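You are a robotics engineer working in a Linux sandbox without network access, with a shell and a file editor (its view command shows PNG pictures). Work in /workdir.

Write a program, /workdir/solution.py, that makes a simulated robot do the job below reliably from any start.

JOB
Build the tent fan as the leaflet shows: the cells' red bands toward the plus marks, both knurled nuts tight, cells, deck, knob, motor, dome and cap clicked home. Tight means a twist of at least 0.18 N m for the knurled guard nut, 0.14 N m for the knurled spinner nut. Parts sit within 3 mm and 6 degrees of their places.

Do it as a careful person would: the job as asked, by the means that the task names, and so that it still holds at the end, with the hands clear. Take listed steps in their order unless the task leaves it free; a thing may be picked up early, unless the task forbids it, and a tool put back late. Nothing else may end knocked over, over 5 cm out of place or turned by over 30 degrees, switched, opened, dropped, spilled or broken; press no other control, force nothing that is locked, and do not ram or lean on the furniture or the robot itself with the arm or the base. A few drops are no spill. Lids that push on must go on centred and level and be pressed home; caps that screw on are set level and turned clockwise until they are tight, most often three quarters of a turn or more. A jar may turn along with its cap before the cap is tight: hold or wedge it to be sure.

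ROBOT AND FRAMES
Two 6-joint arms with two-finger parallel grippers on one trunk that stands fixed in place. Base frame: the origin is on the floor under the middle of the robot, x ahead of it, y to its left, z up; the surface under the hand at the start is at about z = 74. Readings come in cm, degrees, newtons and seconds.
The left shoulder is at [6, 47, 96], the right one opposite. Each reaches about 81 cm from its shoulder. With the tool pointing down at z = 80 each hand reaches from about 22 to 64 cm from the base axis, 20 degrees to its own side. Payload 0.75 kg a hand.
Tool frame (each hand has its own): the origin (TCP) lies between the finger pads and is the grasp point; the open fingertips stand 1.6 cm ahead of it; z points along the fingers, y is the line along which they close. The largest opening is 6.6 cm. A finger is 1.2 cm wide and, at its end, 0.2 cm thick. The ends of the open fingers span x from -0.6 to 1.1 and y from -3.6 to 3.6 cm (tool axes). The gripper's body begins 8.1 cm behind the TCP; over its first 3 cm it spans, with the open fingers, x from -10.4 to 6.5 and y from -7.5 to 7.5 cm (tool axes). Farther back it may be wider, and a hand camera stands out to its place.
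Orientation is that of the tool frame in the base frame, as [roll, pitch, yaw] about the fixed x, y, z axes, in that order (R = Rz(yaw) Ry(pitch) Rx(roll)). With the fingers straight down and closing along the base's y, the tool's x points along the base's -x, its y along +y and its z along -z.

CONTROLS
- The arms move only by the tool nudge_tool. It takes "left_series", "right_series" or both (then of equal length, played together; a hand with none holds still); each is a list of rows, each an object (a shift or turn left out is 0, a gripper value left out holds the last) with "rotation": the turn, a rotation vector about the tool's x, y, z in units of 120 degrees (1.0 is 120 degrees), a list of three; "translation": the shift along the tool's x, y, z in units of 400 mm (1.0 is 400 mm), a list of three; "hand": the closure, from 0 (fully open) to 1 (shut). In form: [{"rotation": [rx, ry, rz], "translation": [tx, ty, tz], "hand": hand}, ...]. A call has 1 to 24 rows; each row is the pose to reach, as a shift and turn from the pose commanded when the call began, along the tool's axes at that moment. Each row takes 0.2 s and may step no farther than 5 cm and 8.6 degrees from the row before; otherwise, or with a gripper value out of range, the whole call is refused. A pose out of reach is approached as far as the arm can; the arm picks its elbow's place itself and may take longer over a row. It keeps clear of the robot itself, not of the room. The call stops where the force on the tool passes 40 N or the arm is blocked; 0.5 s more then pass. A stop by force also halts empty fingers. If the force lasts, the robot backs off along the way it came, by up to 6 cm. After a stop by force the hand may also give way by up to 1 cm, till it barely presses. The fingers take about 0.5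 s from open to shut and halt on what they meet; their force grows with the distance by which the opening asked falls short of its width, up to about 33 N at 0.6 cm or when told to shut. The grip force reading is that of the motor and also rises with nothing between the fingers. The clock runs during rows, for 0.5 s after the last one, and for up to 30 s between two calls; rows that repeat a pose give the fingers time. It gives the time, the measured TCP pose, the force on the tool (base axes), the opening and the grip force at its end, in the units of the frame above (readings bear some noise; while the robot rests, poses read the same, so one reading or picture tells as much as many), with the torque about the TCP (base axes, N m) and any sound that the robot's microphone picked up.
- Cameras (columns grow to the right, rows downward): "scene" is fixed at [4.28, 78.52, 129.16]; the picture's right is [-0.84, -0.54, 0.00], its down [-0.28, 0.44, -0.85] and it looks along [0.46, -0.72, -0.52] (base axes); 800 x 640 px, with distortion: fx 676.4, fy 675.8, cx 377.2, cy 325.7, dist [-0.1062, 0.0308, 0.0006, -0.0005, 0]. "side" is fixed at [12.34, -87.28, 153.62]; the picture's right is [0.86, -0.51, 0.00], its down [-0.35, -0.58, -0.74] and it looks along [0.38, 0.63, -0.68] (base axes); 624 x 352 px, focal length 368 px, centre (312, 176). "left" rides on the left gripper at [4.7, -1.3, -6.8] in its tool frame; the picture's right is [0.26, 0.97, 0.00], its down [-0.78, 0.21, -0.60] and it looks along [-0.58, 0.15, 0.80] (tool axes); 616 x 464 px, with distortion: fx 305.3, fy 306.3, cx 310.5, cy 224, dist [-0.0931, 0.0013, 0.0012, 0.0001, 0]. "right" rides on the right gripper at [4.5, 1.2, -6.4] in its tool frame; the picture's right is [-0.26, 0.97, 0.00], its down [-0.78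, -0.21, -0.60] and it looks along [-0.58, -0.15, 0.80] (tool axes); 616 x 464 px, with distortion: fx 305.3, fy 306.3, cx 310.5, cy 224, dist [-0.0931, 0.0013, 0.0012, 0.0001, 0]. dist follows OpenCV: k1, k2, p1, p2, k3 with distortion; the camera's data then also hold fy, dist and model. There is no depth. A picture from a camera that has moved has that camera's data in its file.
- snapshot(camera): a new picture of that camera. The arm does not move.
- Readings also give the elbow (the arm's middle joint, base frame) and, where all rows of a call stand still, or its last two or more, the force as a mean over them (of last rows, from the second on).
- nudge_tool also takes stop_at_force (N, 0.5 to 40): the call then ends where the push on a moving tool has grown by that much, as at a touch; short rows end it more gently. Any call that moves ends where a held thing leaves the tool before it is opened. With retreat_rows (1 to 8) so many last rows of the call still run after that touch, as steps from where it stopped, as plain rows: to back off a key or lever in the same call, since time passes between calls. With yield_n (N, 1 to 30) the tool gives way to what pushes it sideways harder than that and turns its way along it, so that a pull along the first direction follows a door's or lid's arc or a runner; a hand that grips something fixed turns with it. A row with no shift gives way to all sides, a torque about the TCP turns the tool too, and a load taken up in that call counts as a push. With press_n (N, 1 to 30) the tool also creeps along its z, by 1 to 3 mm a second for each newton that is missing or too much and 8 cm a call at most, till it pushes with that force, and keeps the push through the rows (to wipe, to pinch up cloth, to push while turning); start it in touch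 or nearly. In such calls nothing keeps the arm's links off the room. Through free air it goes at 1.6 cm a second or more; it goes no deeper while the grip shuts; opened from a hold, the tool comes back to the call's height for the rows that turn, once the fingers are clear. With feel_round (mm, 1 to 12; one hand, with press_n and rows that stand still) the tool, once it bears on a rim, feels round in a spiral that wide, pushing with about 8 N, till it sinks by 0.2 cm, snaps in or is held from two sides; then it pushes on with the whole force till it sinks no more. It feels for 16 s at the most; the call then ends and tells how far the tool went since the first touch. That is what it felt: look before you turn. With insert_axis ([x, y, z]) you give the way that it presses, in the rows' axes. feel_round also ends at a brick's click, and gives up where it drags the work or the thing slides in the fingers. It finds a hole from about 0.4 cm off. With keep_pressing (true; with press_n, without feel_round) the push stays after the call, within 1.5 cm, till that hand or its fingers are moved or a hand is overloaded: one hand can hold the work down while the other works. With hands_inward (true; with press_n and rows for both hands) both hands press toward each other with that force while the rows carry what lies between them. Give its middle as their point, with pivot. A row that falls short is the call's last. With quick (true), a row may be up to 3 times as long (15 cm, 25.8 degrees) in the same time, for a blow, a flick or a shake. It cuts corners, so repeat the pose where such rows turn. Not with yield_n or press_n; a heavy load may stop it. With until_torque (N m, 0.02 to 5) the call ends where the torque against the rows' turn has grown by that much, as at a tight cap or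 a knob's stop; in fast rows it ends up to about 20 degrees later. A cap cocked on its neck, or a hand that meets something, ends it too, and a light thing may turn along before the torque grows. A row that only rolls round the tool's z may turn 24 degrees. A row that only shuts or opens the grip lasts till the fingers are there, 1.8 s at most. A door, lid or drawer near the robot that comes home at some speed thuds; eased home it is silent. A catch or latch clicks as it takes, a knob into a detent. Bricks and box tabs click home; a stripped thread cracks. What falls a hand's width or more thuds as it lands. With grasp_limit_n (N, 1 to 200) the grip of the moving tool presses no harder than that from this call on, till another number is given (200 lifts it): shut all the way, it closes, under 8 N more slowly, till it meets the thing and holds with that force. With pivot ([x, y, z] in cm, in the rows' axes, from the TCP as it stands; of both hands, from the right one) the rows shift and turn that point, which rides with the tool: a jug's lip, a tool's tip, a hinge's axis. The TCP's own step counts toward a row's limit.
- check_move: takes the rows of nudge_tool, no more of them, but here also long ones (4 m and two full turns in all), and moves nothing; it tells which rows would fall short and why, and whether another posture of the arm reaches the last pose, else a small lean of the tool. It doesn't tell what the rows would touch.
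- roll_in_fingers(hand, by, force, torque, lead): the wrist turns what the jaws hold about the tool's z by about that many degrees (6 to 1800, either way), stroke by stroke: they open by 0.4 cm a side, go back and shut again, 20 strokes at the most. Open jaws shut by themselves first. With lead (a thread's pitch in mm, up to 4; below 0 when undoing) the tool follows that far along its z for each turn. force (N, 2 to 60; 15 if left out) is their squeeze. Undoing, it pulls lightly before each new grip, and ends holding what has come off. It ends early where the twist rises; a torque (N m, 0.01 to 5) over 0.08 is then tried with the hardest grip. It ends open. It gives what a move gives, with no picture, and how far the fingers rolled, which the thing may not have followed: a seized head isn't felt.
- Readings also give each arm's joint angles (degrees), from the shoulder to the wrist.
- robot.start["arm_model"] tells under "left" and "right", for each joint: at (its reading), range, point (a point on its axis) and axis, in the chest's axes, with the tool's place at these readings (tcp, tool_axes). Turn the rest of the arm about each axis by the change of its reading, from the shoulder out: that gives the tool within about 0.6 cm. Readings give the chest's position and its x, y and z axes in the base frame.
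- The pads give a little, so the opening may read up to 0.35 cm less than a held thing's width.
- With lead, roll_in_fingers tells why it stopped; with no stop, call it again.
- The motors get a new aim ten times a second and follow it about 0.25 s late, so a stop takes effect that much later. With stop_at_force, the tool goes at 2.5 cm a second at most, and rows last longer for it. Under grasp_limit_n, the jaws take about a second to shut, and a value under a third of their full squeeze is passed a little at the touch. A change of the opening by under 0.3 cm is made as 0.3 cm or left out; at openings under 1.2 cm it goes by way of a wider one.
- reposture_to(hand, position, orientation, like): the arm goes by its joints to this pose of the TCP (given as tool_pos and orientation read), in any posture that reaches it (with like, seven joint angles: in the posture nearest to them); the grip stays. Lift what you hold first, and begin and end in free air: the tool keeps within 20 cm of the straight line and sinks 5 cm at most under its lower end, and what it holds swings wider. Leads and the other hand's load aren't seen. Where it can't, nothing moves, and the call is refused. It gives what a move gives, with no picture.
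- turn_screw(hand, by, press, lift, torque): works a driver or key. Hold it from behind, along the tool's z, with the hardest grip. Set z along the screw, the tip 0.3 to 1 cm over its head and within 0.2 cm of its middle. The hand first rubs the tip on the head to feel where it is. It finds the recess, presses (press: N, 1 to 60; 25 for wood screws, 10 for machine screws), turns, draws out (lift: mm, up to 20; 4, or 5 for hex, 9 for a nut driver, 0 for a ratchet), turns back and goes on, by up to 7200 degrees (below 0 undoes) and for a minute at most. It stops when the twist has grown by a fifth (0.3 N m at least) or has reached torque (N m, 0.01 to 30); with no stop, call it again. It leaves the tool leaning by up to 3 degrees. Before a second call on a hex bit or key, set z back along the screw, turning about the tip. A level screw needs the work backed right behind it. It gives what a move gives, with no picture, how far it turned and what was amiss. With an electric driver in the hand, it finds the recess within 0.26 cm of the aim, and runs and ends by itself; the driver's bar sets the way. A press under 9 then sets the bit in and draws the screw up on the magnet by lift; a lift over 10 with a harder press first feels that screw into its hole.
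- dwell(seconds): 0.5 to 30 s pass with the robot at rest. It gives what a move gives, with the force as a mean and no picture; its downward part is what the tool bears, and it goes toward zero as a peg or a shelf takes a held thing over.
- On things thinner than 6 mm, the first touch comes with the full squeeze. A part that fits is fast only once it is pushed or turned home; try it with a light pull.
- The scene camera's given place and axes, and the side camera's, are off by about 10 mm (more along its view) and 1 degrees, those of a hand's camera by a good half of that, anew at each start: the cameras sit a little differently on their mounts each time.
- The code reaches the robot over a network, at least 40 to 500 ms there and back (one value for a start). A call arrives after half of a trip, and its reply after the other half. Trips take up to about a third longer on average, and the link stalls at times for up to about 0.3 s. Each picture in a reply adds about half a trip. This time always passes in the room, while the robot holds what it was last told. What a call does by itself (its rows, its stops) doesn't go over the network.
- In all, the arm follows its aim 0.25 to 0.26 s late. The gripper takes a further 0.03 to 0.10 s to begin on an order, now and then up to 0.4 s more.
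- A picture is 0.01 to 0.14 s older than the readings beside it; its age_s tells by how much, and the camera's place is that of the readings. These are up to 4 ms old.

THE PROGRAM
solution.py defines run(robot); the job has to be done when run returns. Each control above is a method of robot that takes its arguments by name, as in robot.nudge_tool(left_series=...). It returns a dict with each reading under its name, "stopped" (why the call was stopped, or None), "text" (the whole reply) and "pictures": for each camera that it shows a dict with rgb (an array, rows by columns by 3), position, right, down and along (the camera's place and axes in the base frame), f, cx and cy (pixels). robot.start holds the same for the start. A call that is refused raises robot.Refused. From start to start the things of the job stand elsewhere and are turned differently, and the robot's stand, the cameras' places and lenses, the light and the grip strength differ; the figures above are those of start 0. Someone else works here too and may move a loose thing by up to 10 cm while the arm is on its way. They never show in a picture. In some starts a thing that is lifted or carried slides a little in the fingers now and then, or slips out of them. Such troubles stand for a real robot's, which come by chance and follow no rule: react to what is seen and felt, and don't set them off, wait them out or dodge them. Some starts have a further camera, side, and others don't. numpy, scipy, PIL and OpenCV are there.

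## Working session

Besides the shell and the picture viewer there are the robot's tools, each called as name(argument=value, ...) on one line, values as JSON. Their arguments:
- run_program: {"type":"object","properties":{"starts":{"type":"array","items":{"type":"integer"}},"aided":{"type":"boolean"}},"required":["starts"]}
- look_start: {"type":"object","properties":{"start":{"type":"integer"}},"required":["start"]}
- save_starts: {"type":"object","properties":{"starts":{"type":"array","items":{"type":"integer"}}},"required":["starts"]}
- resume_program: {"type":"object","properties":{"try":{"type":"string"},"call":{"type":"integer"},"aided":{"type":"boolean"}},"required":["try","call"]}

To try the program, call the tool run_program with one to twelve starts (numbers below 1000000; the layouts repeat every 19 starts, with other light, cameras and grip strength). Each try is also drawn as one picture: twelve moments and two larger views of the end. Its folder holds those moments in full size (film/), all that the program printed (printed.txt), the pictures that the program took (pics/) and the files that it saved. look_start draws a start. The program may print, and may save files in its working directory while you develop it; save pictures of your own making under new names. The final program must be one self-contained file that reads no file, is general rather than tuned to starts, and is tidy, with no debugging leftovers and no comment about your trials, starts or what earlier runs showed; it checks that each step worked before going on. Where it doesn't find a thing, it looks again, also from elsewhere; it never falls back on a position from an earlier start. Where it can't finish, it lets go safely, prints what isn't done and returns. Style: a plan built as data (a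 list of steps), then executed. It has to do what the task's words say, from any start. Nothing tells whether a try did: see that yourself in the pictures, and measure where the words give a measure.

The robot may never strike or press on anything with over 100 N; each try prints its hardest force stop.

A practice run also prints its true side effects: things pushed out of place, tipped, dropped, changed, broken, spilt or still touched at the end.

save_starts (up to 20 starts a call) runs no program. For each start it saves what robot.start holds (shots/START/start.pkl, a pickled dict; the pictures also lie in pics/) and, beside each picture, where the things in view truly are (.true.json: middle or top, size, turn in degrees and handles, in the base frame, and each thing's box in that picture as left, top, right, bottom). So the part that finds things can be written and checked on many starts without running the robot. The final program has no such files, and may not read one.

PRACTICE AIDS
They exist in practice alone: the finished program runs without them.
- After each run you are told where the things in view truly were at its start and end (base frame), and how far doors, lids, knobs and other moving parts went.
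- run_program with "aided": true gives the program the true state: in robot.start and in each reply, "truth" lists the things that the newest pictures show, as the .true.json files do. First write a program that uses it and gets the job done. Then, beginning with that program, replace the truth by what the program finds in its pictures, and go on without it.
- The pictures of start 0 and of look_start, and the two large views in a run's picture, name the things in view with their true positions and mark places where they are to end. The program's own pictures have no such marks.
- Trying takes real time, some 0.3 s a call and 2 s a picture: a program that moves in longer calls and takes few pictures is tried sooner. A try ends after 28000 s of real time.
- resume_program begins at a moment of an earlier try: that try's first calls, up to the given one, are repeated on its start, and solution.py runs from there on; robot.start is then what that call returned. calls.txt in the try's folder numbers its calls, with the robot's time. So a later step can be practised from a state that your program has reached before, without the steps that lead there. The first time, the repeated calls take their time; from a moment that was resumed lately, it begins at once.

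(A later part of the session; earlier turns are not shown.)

```bash
cd /workdir && cat src/c_parts.py src/d_vision.py
```

```text
# ---------------------------------------------------------------- the parts
# Each part's frame has its origin in the middle of its underside, z up as it sits in the fan.

CELL_BAYS = (-4.2, -1.4, 1.4, 4.2)
PEGS = ((-2.0, -4.3), (2.4, -4.3))


def base_shape():
    rim = [(6.345 + 0.155 * math.cos(a), 2.845 + 0.155 * math.sin(a)) for a in np.radians(range(0, 181, 45))]
    shape = Shape().square([(6.5, 0.45), *rim, (6.19, 0.5)], "green", corner=0.25)
    for ys, mark in (((5.33, 6.08), "red"), ((-2.07, -1.58), "black")):
        shape.box((-5.55, 5.55), ys, (0.5, 1.8), "green")
        for x in CELL_BAYS:
            shape.box((x - 0.645, x + 0.645), ys, (1.8, 1.81), mark)
    for x in (0.0, 4.6):
        shape.box((x - 0.15, x + 0.15), (-5.4, -3.2), (0.5, 1.15), "green")
    for peg in PEGS:
        shape.lathe([(0.335, 0.5), (0.335, 1.15)], "green", at=peg, sides=12)
    return shape


def cell_shape():
    profile = [(0.75, -3.25), (0.9, -3.1), (0.9, 1.65), (0.9, 2.65), (0.9, 3.1), (0.75, 3.25)]
    return Shape().lathe(profile, ["blue", "blue", "red", "blue", "blue"], sides=24)


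def board_shape():
    shape = Shape().box((-4, 4), (-1.3, 1.3), (0, 0.16), "board")
    shape.box((-1.8, -0.25), (-0.67, 0.67), (0.16, 1.03), "black")
    shape.box((2.42, 3.58), (-0.58, 0.58), (0.16, 0.82), "steel")
    return shape.lathe([(0.28, 0.82), (0.28, 3.2)], "steel", at=(3, 0), sides=12)


def deck_shape():
    shape = Shape().square([(6.07, 0), (6.07, 0.5), (6.5, 0.5), (6.5, 0.8)], "black")
    shape.lathe([(2.4, 0.8), (2.4, 1.8)], "black")
    shape.lathe([(0.55, 0.8), (0.55, 0.81)], "table", at=(4.2, -4.3), sides=16)
    return shape.box((-1.356, 1.356), (-1.356, 1.356), (1.8, 1.81), "finger")


def motor_shape():
    profile = [(1.65, 1), (1.65, 3), (1.06, 3), (1.06, 4.6), (0.55, 4.6), (0.55, 4.9), (0.25, 4.9), (0.25, 8.3)]
    shape = Shape().square([(1.3, 0), (1.3, 1)], "black")
    return shape.lathe(profile, ["steel", "steel", "black", "black", "steel", "steel", "steel"], sides=24)


def ring(outer, inner, low, high, paint, shape=None, sides=32):
    profile = [(outer, low), (outer, high), (inner, high), (inner, low)]
    return (shape or Shape()).lathe(profile, paint, closed=True, sides=sides)


def bowl_shape():
    shape = ring(3.13, 1.17, 0, 0.26, "cream", ring(7.55, 7.24, 1.17, 3.8, "cream", sides=64))
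    return shape.spokes([(3.1, 0.12), (6.43, 0.37), (7.27, 1.17)], 0.15, "cream")


def propeller_shape():
    shape = ring(1.5, 0.35, 0, 2.4, "orange")
    stations = ((1.5, -24, 24), (3.05, -21, 31), (4.8, -15.7, 35.4), (6.0, -8.6, 35.2), (6.69, 3.8, 26.6))
    for yaw in range(0, 360, 72):
        shape.loft([np.array([carry(turn(Z, yaw + side), (r, 0, z))
                              for side, z in ((low, 0.25), (high, 1.25), (high, 1.28), (low, 0.28))])
                    for r, low, high in stations], "orange")
    return shape


def dome_shape():
    profile = [(7.9, 0), (7.9, 0.97), (7.2, 0.97), (7.2, 0.6), (7.6, 0.6), (7.6, 0)]
    shape = Shape().lathe(profile, "green", closed=True, sides=64)
    shape.lathe([(2.4, 3.0), (2.4, 4.2), (1.58, 4.2), (1.58, 3.5)], "green")
    return shape.spokes([(2.4, 3.12), (6.38, 2.54), (7.42, 0.97)], 0.133, "green")


SHAPES = {name: shape.done() for name, shape in dict(
    base=base_shape(), deck=deck_shape(), bowl=bowl_shape(), dome=dome_shape(), propeller=propeller_shape(),
    cell=cell_shape(), board=board_shape(), motor=motor_shape(), sleeve=ring(2.87, 2.42, 0, 2.85, "white"),
    cap=Shape().lathe([(1.5, 0), (1.5, 0.65), (2.1, 0.65), (2.1, 1.24), (0.8, 1.4)], "cream"),
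    nut=ring(2.07, 1.13, 0, 1.17, "black"),
    spinner=Shape().lathe([(1.28, 0), (1.28, 1.16), (0.8, 1.5), (0.3, 1.6)], "grey"),
    knob=Shape().lathe([(1.1, 0), (1.1, 1.27), (0.95, 1.4)], "orange")).items()}


def finger_shape(width):
    """The two fingers in the tool's frame; only their straight front halves are tracked."""
    front = [[(1.91, 0.62, -3.7), (1.9, 2.49, -3.7), (-2.0, 2.39, -3.7), (-2.01, 0.52, -3.7)],
             [(0.872, 0, 1.536), (0.842, 0.19, 1.566), (-0.137, 0.19, 1.527), (-0.137, 0, 1.527)]]
    back = [[(ahead, inner, z), (ahead, outer, z), (behind, outer, z), (behind, inner - 0.13, z)]
            for ahead, behind, inner, outer, z in (
                (1.8, -3.2, 1.0, 3.2, -8), (1.85, -2.6, 0.92, 2.9, -5.95), (2.5, -2.5, 0.9, 2.8, -5.55),
                (2.8, -2.35, 0.85, 2.6, -5.0), (2.55, -2.15, 0.78, 2.4, -4.45), (2.0, -1.9, 0.68, 2.2, -3.7))]
    shape = Shape()
    for sign in (1, -1):
        for loops in (front, back):
            shape.loft([((np.array(loop) + Y * width / 2) * (1, sign, 1))[::sign] for loop in loops],
                       "finger", tracked=loops is front)
    return shape.done()

# ---------------------------------------------------------------- pictures and edge fitting

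OPPONENT = np.array([[1 / 3, 1 / 3, 1 / 3], [0.5, 0, -0.5], [-0.25, 0.5, -0.25]], np.float32)
TONES = np.array([tone for tone, _ in COLOURS.values()]) @ OPPONENT.T
LEEWAY = np.array([leeway for _, leeway in COLOURS.values()])
DARK_LIFT = 12.0


class Picture:
    """A picture with its lens, its colours taken relative to the table's."""

    def __init__(self, data, table_tone=None):
        self.rgb = data["rgb"].astype(np.float32)
        self.size = np.array(self.rgb.shape[1::-1])
        self.focal = np.array([data["f"], data.get("fy", data["f"])], float)
        self.centre = np.array([data["cx"], data["cy"]], float)
        self.dist = np.array(data.get("dist", np.zeros(5)), float)
        u, _, vt = np.linalg.svd(np.array([data["right"], data["down"], data["along"]], float).T)
        self.told = pose(data["position"], u @ vt)
        tones = self.tones(self.rgb[::4, ::4].reshape(-1, 3), 0.0)
        bluish = tones[(tones[:, 1] < -0.1) & (tones[:, 1] > -0.45) & (tones[:, 2] > 0) & (tones[:, 0] > 4.2)]
        enough = len(bluish) > len(tones) / 12 or table_tone is None
        self.table_tone = np.median(bluish if len(bluish) else tones, axis=0) if enough else table_tone

    def tones(self, rgb, reference=None):
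        return np.log(np.maximum(rgb, 0) + DARK_LIFT) @ OPPONENT.T - (self.table_tone if reference is None else reference)

    def project(self, points):
        x, y = (points[..., :2] / np.maximum(points[..., 2:], 0.1)).T
        k1, k2, p1, p2, _ = self.dist
        r2 = np.minimum(x * x + y * y, 3.0)
        gain = 1 + r2 * (k1 + k2 * r2)
        bent = np.stack([x * gain + 2 * p1 * x * y + p2 * (r2 + 2 * x * x),
                         y * gain + 2 * p2 * x * y + p1 * (r2 + 2 * y * y)]).T
        return bent * self.focal + self.centre

    def rays(self, pixels):
        pixels = np.asarray(pixels, float).reshape(-1, 2)
        rays = np.column_stack([(pixels - self.centre) / self.focal, np.ones(len(pixels))])
        for _ in range(8):
            rays[:, :2] += (pixels - self.project(rays)) / self.focal * 1.1
        return rays

    def inside(self, pixels, margin=0):
        return ((pixels > margin) & (pixels < self.size - 1 - margin)).all(-1)

    def sample(self, pixels):
        return cv2.remap(self.rgb, pixels.astype(np.float32), None, cv2.INTER_CUBIC, borderMode=cv2.BORDER_REPLICATE)


def tone_misfit(tones, paint, shade=0.0):
    """Squared distance of colours from those of a paint."""
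    off = tones - TONES[paint]
    hue_leeway = 0.075 + 0.2 * norm(TONES[paint][..., 1:] - TONES[PAINT["white"]][1:], axis=-1)
    return ((off[..., 0] - shade) / LEEWAY[paint]) ** 2 + (off[..., 1] ** 2 + off[..., 2] ** 2) / hue_leeway ** 2


class Outline:
    """Points on the edges of one body that show in a picture, each with the edges found near it."""

    def __init__(self, picture, bodies, index, up, reach, spacing=3.0):
        self.picture, (shape, frame) = picture, bodies[index]
        shown, (a, b, one, other) = shape.facing(frame), shape.edges.T
        edges = np.flatnonzero((shown[one] != shown[other]) | (shown[one] & shape.sharp))
        ends = carry(frame, shape.points)
        edges = edges[np.minimum(ends[a[edges], 2], ends[b[edges], 2]) > 1.0]
        flat = picture.project(ends)
        lengths = np.minimum(norm(flat[a[edges]] - flat[b[edges]], axis=1), 600) + 1e-9
        marks = np.arange(spacing / 2, lengths.sum(), max(spacing, lengths.sum() / 900))
        which = np.searchsorted(np.cumsum(lengths), marks)
        share = ((np.cumsum(lengths)[which] - marks) / lengths[which])[:, None]
        start, end = shape.points[a[edges[which]]], shape.points[b[edges[which]]]
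        points = start + share * (end - start)
        seen = carry(frame, points)
        pixels = picture.project(seen)
        along = picture.project(carry(frame, points + 0.01 * (end - start))) - pixels
        across = along[:, ::-1] * (1, -1) / np.maximum(norm(along, axis=1, keepdims=True), 1e-9)
        beside = pixels[:, None] + np.array([-2.4, -0.5, 0.5, 2.4])[:, None] * across[:, None]
        depth, paint, normal, owner = (v.reshape(len(pixels), 4, *v.shape[1:])
                                       for v in cast(picture.rays(beside), bodies))
        shade = np.where(owner < 0, 0.0, 0.3 * (normal @ up - 1))
        tone = TONES[paint] + shade[..., None] * X
        own = (owner[:, 1:3] == index) & (np.abs(depth[:, 1:3] - seen[:, 2:]) < 0.35)
        change = norm(np.diff(tone, axis=1), axis=2)
        foot = (shown[one] != shown[other])[edges[which]] & (np.abs(depth[:, 1] - depth[:, 2]) < 0.3)
        clean = np.where(paint[:, 1] != paint[:, 2], (paint[:, 0] == paint[:, 1]) & (paint[:, 2] == paint[:, 3]),
                         (change[:, 0] < 0.08) & (change[:, 1] > 0.17) & (change[:, 2] < 0.08) & ~foot)
        keep = (picture.inside(pixels, 5) & own.any(1) & clean & (depth.min(1) > seen[:, 2] - 0.8)
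                & (depth[:, 1:3].min(1) > seen[:, 2] - 0.35))
        self.points, self.pixels, self.across = points[keep], pixels[keep], across[keep]
        self.edge, self.share = edges[which][keep], share[keep]
        self.paint, self.shade = paint[keep, 1:3], shade[keep, 1:3]
        self.count = len(self.points)
        self.offsets, self.worth, self.brighter = np.zeros((3, self.count, 5))
        if self.count and reach:
            self.search(reach)

    def search(self, reach):
        picture, rows = self.picture, np.arange(self.count)[:, None]
        steps = np.arange(-2 * int(reach + 4), 2 * int(reach + 4) + 1) / 2
        lines = self.pixels[:, None] + steps[:, None] * self.across[:, None]
        along = (self.across[:, ::-1] * (1, -1))[:, None]
        profile = sum(picture.sample(lines + k * along) for k in (-1.1, 0, 1.1)) / 3
        slope = np.gradient(cv2.GaussianBlur(profile, (7, 1), 1.1), 0.5, axis=1)
        strength = norm(slope, axis=2)
        mid, before, after = strength[:, 5:-5], strength[:, 4:-6], strength[:, 6:-4]
        left = picture.tones((profile[:, :-10] + profile[:, 1:-9]) / 2)
        right = picture.tones((profile[:, 10:] + profile[:, 9:-1]) / 2)
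        misfit = sum(np.minimum(tone_misfit(tones, self.paint[:, k:k + 1], self.shade[:, k:k + 1]), 9.0)
                     for k, tones in enumerate((left, right)))
        expected = TONES[self.paint[:, 1]] - TONES[self.paint[:, 0]] + np.diff(self.shade) * X
        weights = np.where((self.paint[:, :1] == self.paint[:, 1:]), 1.0, (0.4, 1.6, 1.6))
        expected, found = (expected * weights)[:, None], (right - left) * weights[:, None]
        agreement = (expected * found).sum(2) / (norm(expected, axis=2) * norm(found, axis=2) + 1e-6)
        contrast = mid / (profile[:, 5:-5].mean(2) + 40.0)
        worth = (np.exp(-misfit / 5) * np.clip(agreement + 0.1, 0, 1) * contrast ** 2 / (contrast ** 2 + 0.06 ** 2)
                 * ((mid >= before) & (mid > after)))
        best = np.argsort(-worth, axis=1)[:, :5]
        # Each edge is placed along the colour direction that shading and shadows disturb least.
        sides = [profile[rows, best + k] for k in (0, 10)]
        spread = 36.0 * np.eye(3) + sum(0.03 * side[..., None] * side[..., None, :] for side in sides)
        direction = np.linalg.solve(spread, (sides[1] - sides[0])[..., None])
        near = (slope[rows[..., None], best[..., None] + np.arange(1, 10)] @ direction)[..., 0]
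        peak = np.argmax(near[..., 1:-1], axis=2)[..., None]
        before, mid, after = (np.take_along_axis(near, peak + k, 2)[..., 0] for k in range(3))
        finer = np.clip(0.25 * (before - after) / np.minimum(before - 2 * mid + after, -1e-9), -0.25, 0.25)
        self.offsets = steps[best + 2 + peak[..., 0]] + finer
        self.worth, self.brighter = worth[rows, best], np.tanh(3 * (right - left)[rows, best, 0])

    def moved(self, frame):
        """How far each point lies across its edge from where it was sampled."""
        return ((self.picture.project(carry(frame, self.points)) - self.pixels) * self.across).sum(1)

    def pull(self, frame, blur, bloom=0.0):
        """Misfit, weight and brighter side of each point, the edges weighted by their nearness."""
        off = self.offsets + bloom * self.brighter - self.moved(frame)[:, None]
        weight = self.worth * np.exp(-0.5 * (off / blur) ** 2)
        total = weight.sum(1) + 1e-12
        return (weight * off).sum(1) / total, total / (total + 0.06), (weight * self.brighter).sum(1) / total

    def slopes(self, frame):
        """Derivatives of moved() by a step of the body in its own axes."""
        seen = carry(frame, self.points)
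        flat = self.picture.project(seen)
        by_shift = np.stack([((self.picture.project(seen + 1e-3 * axis) - flat) * self.across).sum(1) / 1e-3
                             for axis in frame[:3, :3].T], 1)
        return np.hstack([by_shift, np.cross(self.points, by_shift)])
```

```bash
cd /workdir && cat src/e_arm.py src/f_belief.py && cat tmp/exp1.py && cat tmp/cal.py tmp/lay.py
```

```text
# ---------------------------------------------------------------- arm kinematics

SIDE = {"left": -1, "right": 1}
UPPER_ARM, FOREARM, HAND, ELBOW_BEND = 30.59, 30.0, 19.97, 11.25
JOINT_RANGE = np.array([[-175, 175], [-104, 70], [17, 178], [-175, 175], [-105, 126], [-175, 175]], float)
DOWN = np.diag([-1.0, 1.0, -1.0])


def shoulder(side):
    return np.array([6.0, -47.0 * SIDE[side], 96.0])


def about_z(degrees):
    c, s = math.cos(math.radians(degrees)), math.sin(math.radians(degrees))
    return np.array([[c, -s, 0], [s, c, 0], [0, 0, 1]])


def about_y(degrees):
    c, s = math.cos(math.radians(degrees)), math.sin(math.radians(degrees))
    return np.array([[c, 0, s], [0, 1, 0], [-s, 0, c]])


def chain(side, q):
    """The tool's pose, and a point on each joint's axis with that axis."""
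    sign, top = SIDE[side], shoulder(side)
    waist = about_z(sign * q[0])
    elbow = top + waist @ about_y(q[1] + ELBOW_BEND)[:, 2] * UPPER_ARM
    forearm = waist @ about_y(q[1] + q[2]) @ about_z(sign * q[3])
    wrist = elbow + forearm[:, 2] * FOREARM
    tool = np.eye(4)
    tool[:3, :3] = forearm @ about_y(q[4]) @ about_z(sign * q[5])
    tool[:3, 3] = wrist + tool[:3, 2] * HAND
    axes = [sign * Z, waist[:, 1], waist[:, 1], sign * forearm[:, 2], forearm[:, 1], sign * tool[:3, 2]]
    return tool, np.array([top, top, elbow, wrist, wrist, wrist]), np.array(axes)


def forward(side, q):
    return chain(side, q)[0]


def inverse(side, tool):
    """Joint angles for a tool pose, elbow up and wrist bent down; out of reach, the arm is stretched."""
    sign, wrist = SIDE[side], tool[:3, 3] - tool[:3, 2] * HAND - shoulder(side)
    bend = math.acos(np.clip((wrist @ wrist - UPPER_ARM ** 2 - FOREARM ** 2) / (2 * UPPER_ARM * FOREARM), -1, 1))
    lean = angle(wrist, Z) - yaw_of((UPPER_ARM + FOREARM * math.cos(bend), FOREARM * math.sin(bend)))
    q2, q3 = lean - ELBOW_BEND, math.degrees(bend) + ELBOW_BEND
    rest = (about_z(yaw_of(wrist)) @ about_y(q2 + q3)).T @ tool[:3, :3]
    return np.array([sign * yaw_of(wrist), q2, q3, sign * yaw_of(rest[:, 2]), angle(rest[:, 2], Z),
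                     sign * yaw_of((-rest[2, 0], rest[2, 1]))])


def jacobian(side, q):
    """Step of the tool, in its own axes, for a degree of each joint."""
    tool, points, axes = chain(side, q)
    return math.radians(1) * np.hstack([np.cross(axes, tool[:3, 3] - points) @ tool[:3, :3], axes @ tool[:3, :3]]).T



# ---------------------------------------------------------------- what is known, and how well

TABLE = 74.0


def spread_of(shift, degrees):
    """Covariance of a step; each argument is one deviation or three."""
    return np.diag(np.concatenate([np.ones(3) * shift, np.ones(3) * np.radians(degrees)]) ** 2)


class Body:
    """Something with an uncertain pose in its parent's frame."""

    def __init__(self, local, parent=None, shape=None):
        self.local, self.parent, self.shape, self.slot = local, parent, shape, None

    def world(self):
        return self.local if self.parent is None else self.parent.world() @ self.local

    def own_slopes(self):
        return np.eye(6)

    def correct(self, step):
        self.local = self.local @ step_pose(step)


class Belief:
    """A Kalman filter over the arms' errors, the cameras' mounts and the parts' poses."""

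    def __init__(self):
        self.bodies, self.spread = [], np.zeros((0, 0))

    def add(self, body, spread):
        body.slot = slice(len(self.spread), len(self.spread) + len(spread))
        self.bodies.append(body)
        self.spread = np.pad(self.spread, (0, len(spread)))
        self.spread[body.slot, body.slot] = spread
        return body

    def slopes(self, body):
        """The step of a body, in its own axes, for a change of the state."""
        out, below = np.zeros((6, len(self.spread))), np.eye(4)
        while body is not None:
            if body.slot:
                out[:, body.slot] = adjoint(inv(below)) @ body.own_slopes()
            body, below = body.parent, body.local @ below
        return out

    def relative(self, body, other):
        """A body's pose in another's frame, and its slopes."""
        frame = body.world() if other is None else inv(other.world()) @ body.world()
        return frame, self.slopes(body) - adjoint(inv(frame)) @ self.slopes(other)

    def fuse(self, slopes, noise, stiffness, pull):
        """Takes in a measurement of a step, given as the curvature and slope of its misfit."""
        link = self.spread @ slopes.T
        gain = link @ inv(np.eye(len(pull)) + stiffness @ (slopes @ link + noise))
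        self.spread -= gain @ stiffness @ link.T
        self.spread = (self.spread + self.spread.T) / 2
        change = gain @ pull
        for body in self.bodies:
            body.correct(change[body.slot])

    def attach(self, body, parent):
        """From now on the body moves with this parent."""
        local, slopes = self.relative(body, parent)
        mapping = np.eye(len(self.spread))
        mapping[body.slot] = slopes
        self.spread, body.local, body.parent = mapping @ self.spread @ mapping.T, local, parent

    def loosen(self, body, spread, axes=np.eye(3)):
        """The body may have moved by so much, along the given axes of the world."""
        turning = adjoint(pose(axes=body.world()[:3, :3].T @ axes))
        self.spread[body.slot, body.slot] += turning @ spread @ turning.T

    def reset(self, body, local, parent, spread):
        body.local, body.parent = local, parent
        self.spread[body.slot], self.spread[:, body.slot] = 0, 0
        self.loosen(body, spread)


class Arm(Body):
    """The tool where it truly is: the readings with joint offsets, sag, a height offset and some slack."""

    SLACK = spread_of(0.06, 0.2)

    def __init__(self, belief, side):
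        super().__init__(np.eye(4))
        self.belief, self.side, self.q, self.errors = belief, side, np.zeros(6), np.zeros(19)
        belief.add(self, np.diag(np.concatenate([[1.2] * 6, [0.01, 0.6, 0.6, 0.4, 0.4, 0.01], [0.3],
                                                 np.sqrt(np.diag(self.SLACK))]) ** 2))
        self.camera = belief.add(Body(np.eye(4), self), spread_of(0.5, 0.8))
        self.fingers = Body(np.eye(4), self)

    def loads(self, q):
        tool, points, axes = chain(self.side, q)
        levers = np.cross(carry(tool, -11 * Z) - points, -Z)
        return (axes * levers).sum(1) / (50, 50, 30, 9, 9, 9)

    def offsets(self, q):
        return self.errors[:6] + self.errors[6:12] * self.loads(q)

    def tool_at(self, q):
        return shifted(forward(self.side, q + self.offsets(q)), Z * self.errors[12]) @ step_pose(self.errors[13:])

    def joints_for(self, tool):
        """The readings at which the tool truly has this pose."""
        q = inverse(self.side, shifted(tool @ inv(step_pose(self.errors[13:])), -Z * self.errors[12]))
        return q - self.offsets(q)

    def own_slopes(self):
        by_joint = jacobian(self.side, self.q + self.offsets(self.q))
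        return np.column_stack([by_joint, by_joint * self.loads(self.q), np.pad(self.local[2, :3], (0, 3)), np.eye(6)])

    def correct(self, step):
        self.errors += step
        self.local = self.tool_at(self.q)

    def moved_to(self, told):
        """Takes a new reading; the farther the tool went, the less its old slack tells."""
        distance, degrees = gap(forward(self.side, self.q), told)
        kept, slack = math.exp(-distance / 20 - degrees / 60), slice(self.slot.stop - 6, self.slot.stop)
        self.belief.spread[slack] *= kept
        self.belief.spread[:, slack] *= kept
        self.belief.spread[slack, slack] += (1 - kept ** 2) * self.SLACK
        self.errors[13:] *= kept
        self.q = inverse(self.side, told)
        self.local = self.tool_at(self.q)


Fit = namedtuple("Fit", "frame share count stiffness pull")
MODEL_NOISE = spread_of(0.012, 0.08)


def fit_edges(picture, others, shape, start, spread, up):
    """Moves a shape from a pose in the camera's frame, known within this spread, onto the picture's edges."""
    frame, prior, blur = start, inv(spread), None
    outline = Outline(picture, [(shape, frame), *others], 0, up, 0, spacing=8.0)
    if outline.count >= 3:
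        slopes = outline.slopes(frame)
        blur = np.clip(np.sqrt(((slopes @ spread) * slopes).sum(1).mean()), 1.5, 16)
    while blur:
        outline = Outline(picture, [(shape, frame), *others], 0, up, 2.5 * blur + 1, spacing=3.0 + blur / 3)
        if outline.count < 6:
            break
        for _ in range(3):
            for _ in range(3):
                misfit, weight, _ = outline.pull(frame, blur)
                slopes, weight = outline.slopes(frame), weight / (blur ** 2 * (1 + outline.count / 100))
                stiffness, pull = slopes.T @ (slopes * weight[:, None]), slopes.T @ (weight * misfit)
                gone = pose_step(inv(start) @ frame)
                frame = frame @ step_pose(np.linalg.solve(stiffness + prior, pull - prior @ gone))
            if blur <= 0.8:
                return Fit(frame, outline.pull(frame, 0.6)[1].mean(), outline.count, stiffness, pull + stiffness @ gone)
            blur = max(0.7 * blur, 0.8)
    return Fit(start, 0.0, 0, None, None)

import pickle
TABLE=74.0
class Rig:
    def __init__(s,robot):
        s.r=robot; s.last=robot.start; s.cmd={h:s.told(h) for h in SIDE}; s.log=[]; s.hand={h:0.0 for h in SIDE}
    def told(s,h): return pose(s.last[h+'_tool_pos'],Rotation.from_euler('xyz',s.last[h+'_orientation'],degrees=True).as_matrix())
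    def play(s,h,poses,**kw):
        for i in range(0,len(poses),20):
            ch=poses[i:i+20]; st=[pose_step(inv(s.cmd[h])@p) for p in ch]
            s.last=s.r.nudge_tool(**{h+'_series':[dict(translation=list(x[:3]/40),rotation=list(np.degrees(x[3:])/120),hand=s.hand[h]) for x in st]},**kw)
            s.cmd[h]=ch[-1]; s.log.append(('move',h,s.cmd[h],{k:v for k,v in s.last.items() if k not in('pictures',)}))
            if s.last['stopped']: print('STOP',s.last['stopped'])
    def jmove(s,h,q1):
        q0=inverse(h,s.cmd[h]); n=1
        while True:
            P=[forward(h,q0+(q1-q0)*i/n) for i in range(n+1)]
            if all(gap(a,b)[0]<4.5 and gap(a,b)[1]<8.2 for a,b in zip(P,P[1:])): break
            n+=1
        s.play(h,P[1:])
    def snap(s,h,tag):
        r=s.r.snapshot(camera=h); p=dict(r['pictures'][h]); p['rgb']=cv2.imencode('.png',p['rgb'])[1]
        s.log.append(('snap',h,tag,p,{k:v for k,v in s.last.items() if k not in('pictures',)},r.get('truth')))
def M0(h):
    s=1 if h=='right' else -1; u,_,v=np.linalg.svd(np.array([[-0.2545*s,0.967,0],[-0.7758,-0.204*s,-0.597],[-0.5775,-0.152*s,0.8023]]).T); return pose((4.74,1.27*s,-6.8),u@v)
def view(h,q0,target,dist):
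    best=None; M=M0(h); line=M[:3,:3]@unit((0,-0.2,1)); az=yaw_of(target-shoulder(h))
    for out in (-15,0,15,25,35):
        for side in (-24,-12,0,12,24):
            for roll in range(-165,166,15):
                R=about_z(az)@about_y(-out)@spin(X*math.radians(side))@about_z(roll)@DOWN
                T=pose(target-R@(line*dist+M[:3,3]),R); q=inverse(h,T)
                if not((q>JOINT_RANGE[:,0]+5).all() and (q<JOINT_RANGE[:,1]-5).all() and q[2]>30 and q[4]>20): continue
                c=max(angle(R@line,-Z),8)+0.05*np.abs(q-q0).sum()
                if best is None or c<best[0]: best=(c,q)
    return best[1]
def run(robot):
    b=Rig(robot)
    home={h:inverse(h,pose((34,-45*SIDE[h],100),DOWN)) for h in SIDE}
    b.jmove('right',home['right'])
    for h in ('left','right'):
        sg=-SIDE[h]; q=inverse(h,b.cmd[h])
        for k,(x,y) in enumerate(((38,12),(57,10),(60,40),(38,44))):
            q=view(h,q,np.array([x,sg*y,74.]),33); b.jmove(h,q); b.snap(h,'survey')
        for c in (0.35,0.7,0.0):
            b.hand[h]=c; b.play(h,[b.cmd[h]]*3); b.snap(h,'fingers')
        for (x,y),roll in (((33,5),0),((33,5),100),((40,20),-100),((50,25),30)):
            T=pose((x,sg*y,86),about_z(yaw_of(np.array([x,sg*y,0])-shoulder(h))+roll)@DOWN)
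            b.jmove(h,inverse(h,T)); b.snap(h,'near')
        b.jmove(h,home[h])
    pickle.dump(b.log,open('log.pkl','wb'))
from dev import *
from lay import things,SH
use(globals(),'abcdef')
SH['propeller']='propeller'; SH['knurled spinner nut']='spinner'
def told(r,h): return pose(r[h+'_tool_pos'],Rotation.from_euler('xyz',r[h+'_orientation'],degrees=True).as_matrix())
def truepose(n,t):
    c=t['centre']
    if n=='cell': return pose(c,yaw=t['yaw'])@turn(X,-90)
    if n=='motor': return pose((c[0],c[1],75.65),yaw=t['yaw'])@turn(Y,90)@pose((0,0,-4.15))
    return pose((c[0],c[1],74),yaw=t['yaw'])
def snaps(s):
    for e in pickle.load(open(f'runs/007_start{s}/log.pkl','rb')):
        if e[0]=='snap':
            p=dict(e[3]); p['rgb']=cv2.imdecode(p['rgb'],1); yield e[1],e[2],p,e[4]
COL={}
def go(s,show=False):
    B=Belief(); arms={h:Arm(B,h) for h in SIDE}; parts=[]; M={}; ims=[]; Q={}
    for t in things(s):
        n=SH[t['name']]; b=B.add(Body(truepose(n,t),None,SHAPES[n]),np.zeros((6,6))); b.kind=n; b.true=b.local.copy()
        B.loosen(b,spread_of((0.06,0.06,0.03) if n in('base','cell','deck','nut','cap','sleeve','bowl','knob') else (0.4,0.4,0.03),(0.1,0.1,1))); parts.append(b)
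    out=[]
    for h,tag,p,r in snaps(s):
        pic=Picture(p); a=arms[h]
        if h not in M: M[h]=inv(told(r,h))@pic.told; a.camera.local=M[h].copy()
        a.moved_to(pic.told@inv(M[h])); a.fingers.shape=finger_shape(r[h+'_gripper_width'])
        order=[a.fingers]+sorted(parts,key=lambda b:-b.shape.radius); res=[]
        for b in order:
            cam=a.camera.world(); F,G=B.relative(b,a.camera)
            if b is not a.fingers and (F[2,3]<3 or not pic.inside(pic.project(F[:3,3]),-30) or angle(F[:3,3],Z)>56): continue
            oth=[(o.shape,inv(cam)@o.world()) for o in order if o is not b]
            f=fit_edges(pic,oth,b.shape,F,G@B.spread@G.T+MODEL_NOISE,cam[2,:3])
            if f.count: res.append(f"{getattr(b,'kind','fing')[:3]}{f.share:.2f}")
            if f.share>0.55: B.fuse(G,MODEL_NOISE,f.stiffness,f.pull)
        if show: print(h,tag,a.errors[13:16],np.degrees(a.errors[16:]),' '.join(res))
        cam=a.camera.world(); bodies=[(o.shape,inv(cam)@o.world()) for o in order]
        out.append((h,tag,pic,cam,bodies,[getattr(o,'kind','fing') for o in order]))
        if tag!='fingers':
            px=np.mgrid[2:614:3,2:462:3].reshape(2,-1).T; d,pa,nr,ow=cast(pic.rays(px),bodies); key=(pa+100*(ow+1)).reshape(204,-1).astype(np.float32)
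            ok=(cv2.erode(key,np.ones((3,3)))==cv2.dilate(key,np.ones((3,3)))).ravel()|np.isin(pa,[PAINT['red']])&(cv2.erode(key,np.ones((2,2)))==cv2.dilate(key,np.ones((2,2)))).ravel(); T=pic.tones(pic.rgb[px[:,1],px[:,0]])
            for k in np.unique(key.ravel()[ok&(ow>=0)]).astype(int):
                m=ok&(key.ravel()==k); up=nr[m]@cam[2,:3]
                COL.setdefault((getattr(order[k//100-1],'kind','fing'),list(COLOURS)[k%100]),[]).append(np.column_stack([T[m],up,np.full(m.sum(),s*2+(h=='left'))])[::1+m.sum()//300])
    for h,a in arms.items():
        print(s,h,'off',a.errors[:6],'sag',a.errors[7:11],'z',a.errors[12].round(2),'mount',pose_step(inv(M[h])@a.camera.local)*[1,1,1,57.3,57.3,57.3],M[h][:3,3])
    if show:
        for b in parts: print(b.kind,pose_step(inv(b.true)@b.local)*[1,1,1,57.3,57.3,57.3])
    return out
if __name__=='__main__':
    t=time.time(); O={s:go(s,s==0) for s in range(10)}; print(time.time()-t)
    pickle.dump(COL,open('tmp/col.pkl','wb'))
    pickle.dump({s:[(h,tag,cam) for h,tag,pic,cam,_,_ in o] for s,o in O.items()},open('tmp/cams.pkl','wb'))
from dev import *
import math
SH={'tent fan base':'base','red-banded cell':'cell','speed board':'board','motor deck':'deck','fan motor':'motor','speed knob':'knob','lamp sleeve':'sleeve','rear guard bowl':'bowl','knurled guard nut':'nut','propeller':'prop','knurled spinner nut':'spin','domed guard':'dome','hub cap':'cap'}
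def things(s):
    T={}
    for f in glob.glob(f'/workdir/shots/{s}/pics/*.true.json'):
        for t in json.load(open(f))['things']: T[t['name'],tuple(t['centre'])]=t
    return sorted(T.values(),key=lambda t:list(SH).index(t['name']) if t['name'] in SH else 99)
if __name__=='__main__':
  ims=[]
  for s in range(19):
    im=np.full((420,220,3),255,np.uint8); P=lambda x,y:(int((x-10)*3),int((70-y)*3))
    for y in (47,-47):
        for r,c in ((60,(0,160,0)),(70,(0,0,200))): cv2.circle(im,P(6,y),r*3,c,1)
    row=[]
    for t in things(s):
        x,y,z=t['centre']; n=SH.get(t['name'],t['name']); dl,dr=math.hypot(x-6,y-47),math.hypot(x-6,y+47)
        if min(dl,dr)>58: row.append(f"{n}:{min(dl,dr):.0f}{'L' if dl<dr else 'R'}")
        sz=t['size'] if n!='motor' else (8.3,3.3)
        if n in('base','cell','board','deck','motor'): cv2.polylines(im,[cv2.boxPoints((P(x,y),(sz[0]*3,sz[1]*3),-t['yaw'])).astype(int)],True,(0,0,0))
        else: cv2.circle(im,P(x,y),int(sz[0]*1.5),(0,0,0))
        cv2.putText(im,n[:3] if n!='cell' else '',(P(x,y)[0]-9,P(x,y)[1]+3),0,0.33,(200,0,0))
    cv2.putText(im,str(s),(2,14),0,0.5,(0,0,0)); ims.append(im)
    print(s,len(things(s)),' '.join(row))
  mont(ims,7,260,'tmp/m.png')
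```

View /workdir/start0/pics/000_scene.png

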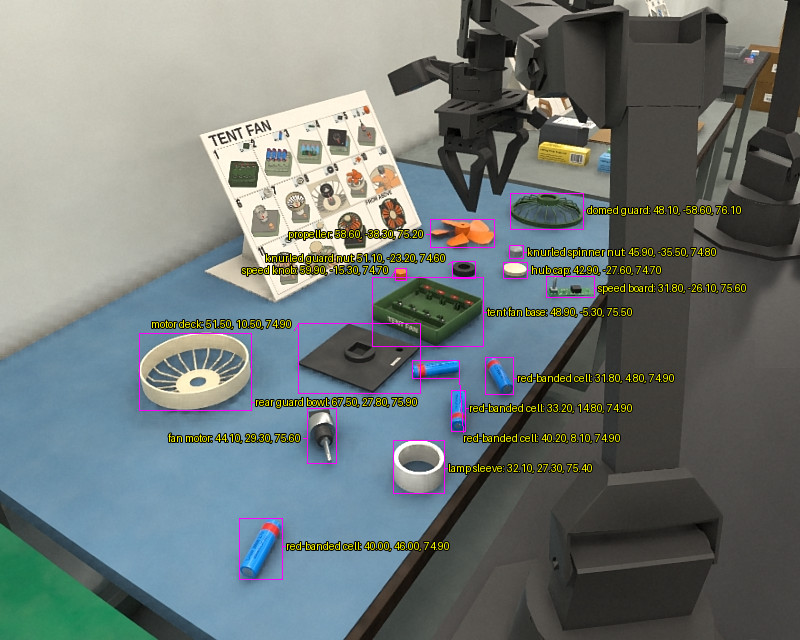

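```bash
cd /workdir && ./py tmp/lay.py && cat mont.py tmp/z.py && ls runs && cat src/ex_lib.py | head -5 && cat start0/pics/000_scene.json | head -50; ls start0 start0/pics shots/0 shots/0/pics
```

```text
0 16 base:60R deck:58L knob:63R bowl:64L
1 16 cell:72R cell:58L deck:65L bowl:60L
2 16 base:66R cell:69L deck:58L
3 16 base:65L
4 16 base:70L deck:62L prop:62R dome:66R
5 16 base:62R cell:65L
6 16 base:62R
7 16 deck:62L knob:68R nut:64R
8 16 base:63L deck:61L spin:66R
9 16 base:67R motor:70L
10 16 base:67R cell:60L cell:69L board:62R bowl:65L
11 16 base:63L
12 16 deck:60L knob:64L nut:65R cap:61R
13 16 base:63R cell:65L bowl:59L dome:59R
14 16 base:59L
15 16 cell:67L
16 16 base:63L spin:67R dome:59R
17 16 deck:65L bowl:58L dome:59R
18 16 cell:66L deck:65L knob:65R dome:62R
import sys,cv2,numpy as np
def mont(files,cols,w,out):
    ims=[]
    for f in files:
        im=cv2.imread(f) if isinstance(f,str) else f
        s=w/im.shape[1]
        im=cv2.resize(im,None,fx=s,fy=s,interpolation=cv2.INTER_AREA if s<1 else cv2.INTER_CUBIC)
        if isinstance(f,str): cv2.putText(im,f[-32:],(4,14),0,0.45,(0,255,255),1)
        ims.append(im)
    h=max(i.shape[0] for i in ims)
    rows=(len(ims)+cols-1)//cols
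    o=np.zeros((rows*h,cols*w,3),np.uint8)
    for k,im in enumerate(ims):
        r,c=divmod(k,cols); o[r*h:r*h+im.shape[0],c*w:c*w+min(w,im.shape[1])]=im[:,:w]
    cv2.imwrite(out,o)
if __name__=='__main__':
    mont(sys.argv[4:],int(sys.argv[2]),int(sys.argv[3]),sys.argv[1])
from dev import *
def zoom(f,x0,y0,x1,y1,s,g=0.5,step=20):
    im=(255*(cv2.imread(f)[y0:y1,x0:x1]/255)**g).astype(np.uint8); im=cv2.resize(im,None,fx=s,fy=s,interpolation=cv2.INTER_CUBIC)
    for x in range(-(-x0//step)*step,x1,step):
        X=int((x-x0+0.5)*s); cv2.line(im,(X,0),(X,8),(0,0,255)); cv2.putText(im,str(x),(X-12,20),0,0.4,(0,0,255))
    for y in range(-(-y0//step)*step,y1,step):
        Y=int((y-y0+0.5)*s); cv2.line(im,(0,Y),(8,Y),(0,0,255)); cv2.putText(im,str(y),(10,Y+4),0,0.4,(0,0,255))
    return im
if __name__=='__main__':
    cv2.imwrite('tmp/m.png',np.vstack([zoom(f'runs/006_start12/fing_right_{k}.png',0,100,616,464,2.5) for k in (0,2)]))
002_start2
003_start0
004_start0
005_start12
006_start12
007_start0
007_start1
007_start2
007_start3
007_start4
007_start5
007_start6
007_start7
007_start8
007_start9
import math, time, pickle
import numpy as np, cv2
from scipy.spatial.transform import Rotation as Rot
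np.set_printoptions(precision=2, suppress=True, linewidth=160)
def unit(v):
{"position": [4.28, 78.52, 129.16], "right": [-0.8447, -0.5353, 0.0], "down": [-0.2781, 0.4388, -0.8545], "along": [0.4574, -0.7217, -0.5195], "f": 676.4, "cx": 377.2, "cy": 325.7, "fy": 675.8, "dist": [-0.1062, 0.0308, 0.0006, -0.0005, 0], "model": "radial", "age_s": 0.032}shots/0:
pics
start.pkl

shots/0/pics:
000_left.json
000_left.png
000_left.true.json
000_right.json
000_right.png
000_right.true.json
000_scene.json
000_scene.png
000_scene.true.json
000_side.json
000_side.png
000_side.true.json

start0:
pics

start0/pics:
000_left.json
000_left.png
000_right.json
000_right.png
000_scene.json
000_scene.png
000_side.json
000_side.png
```

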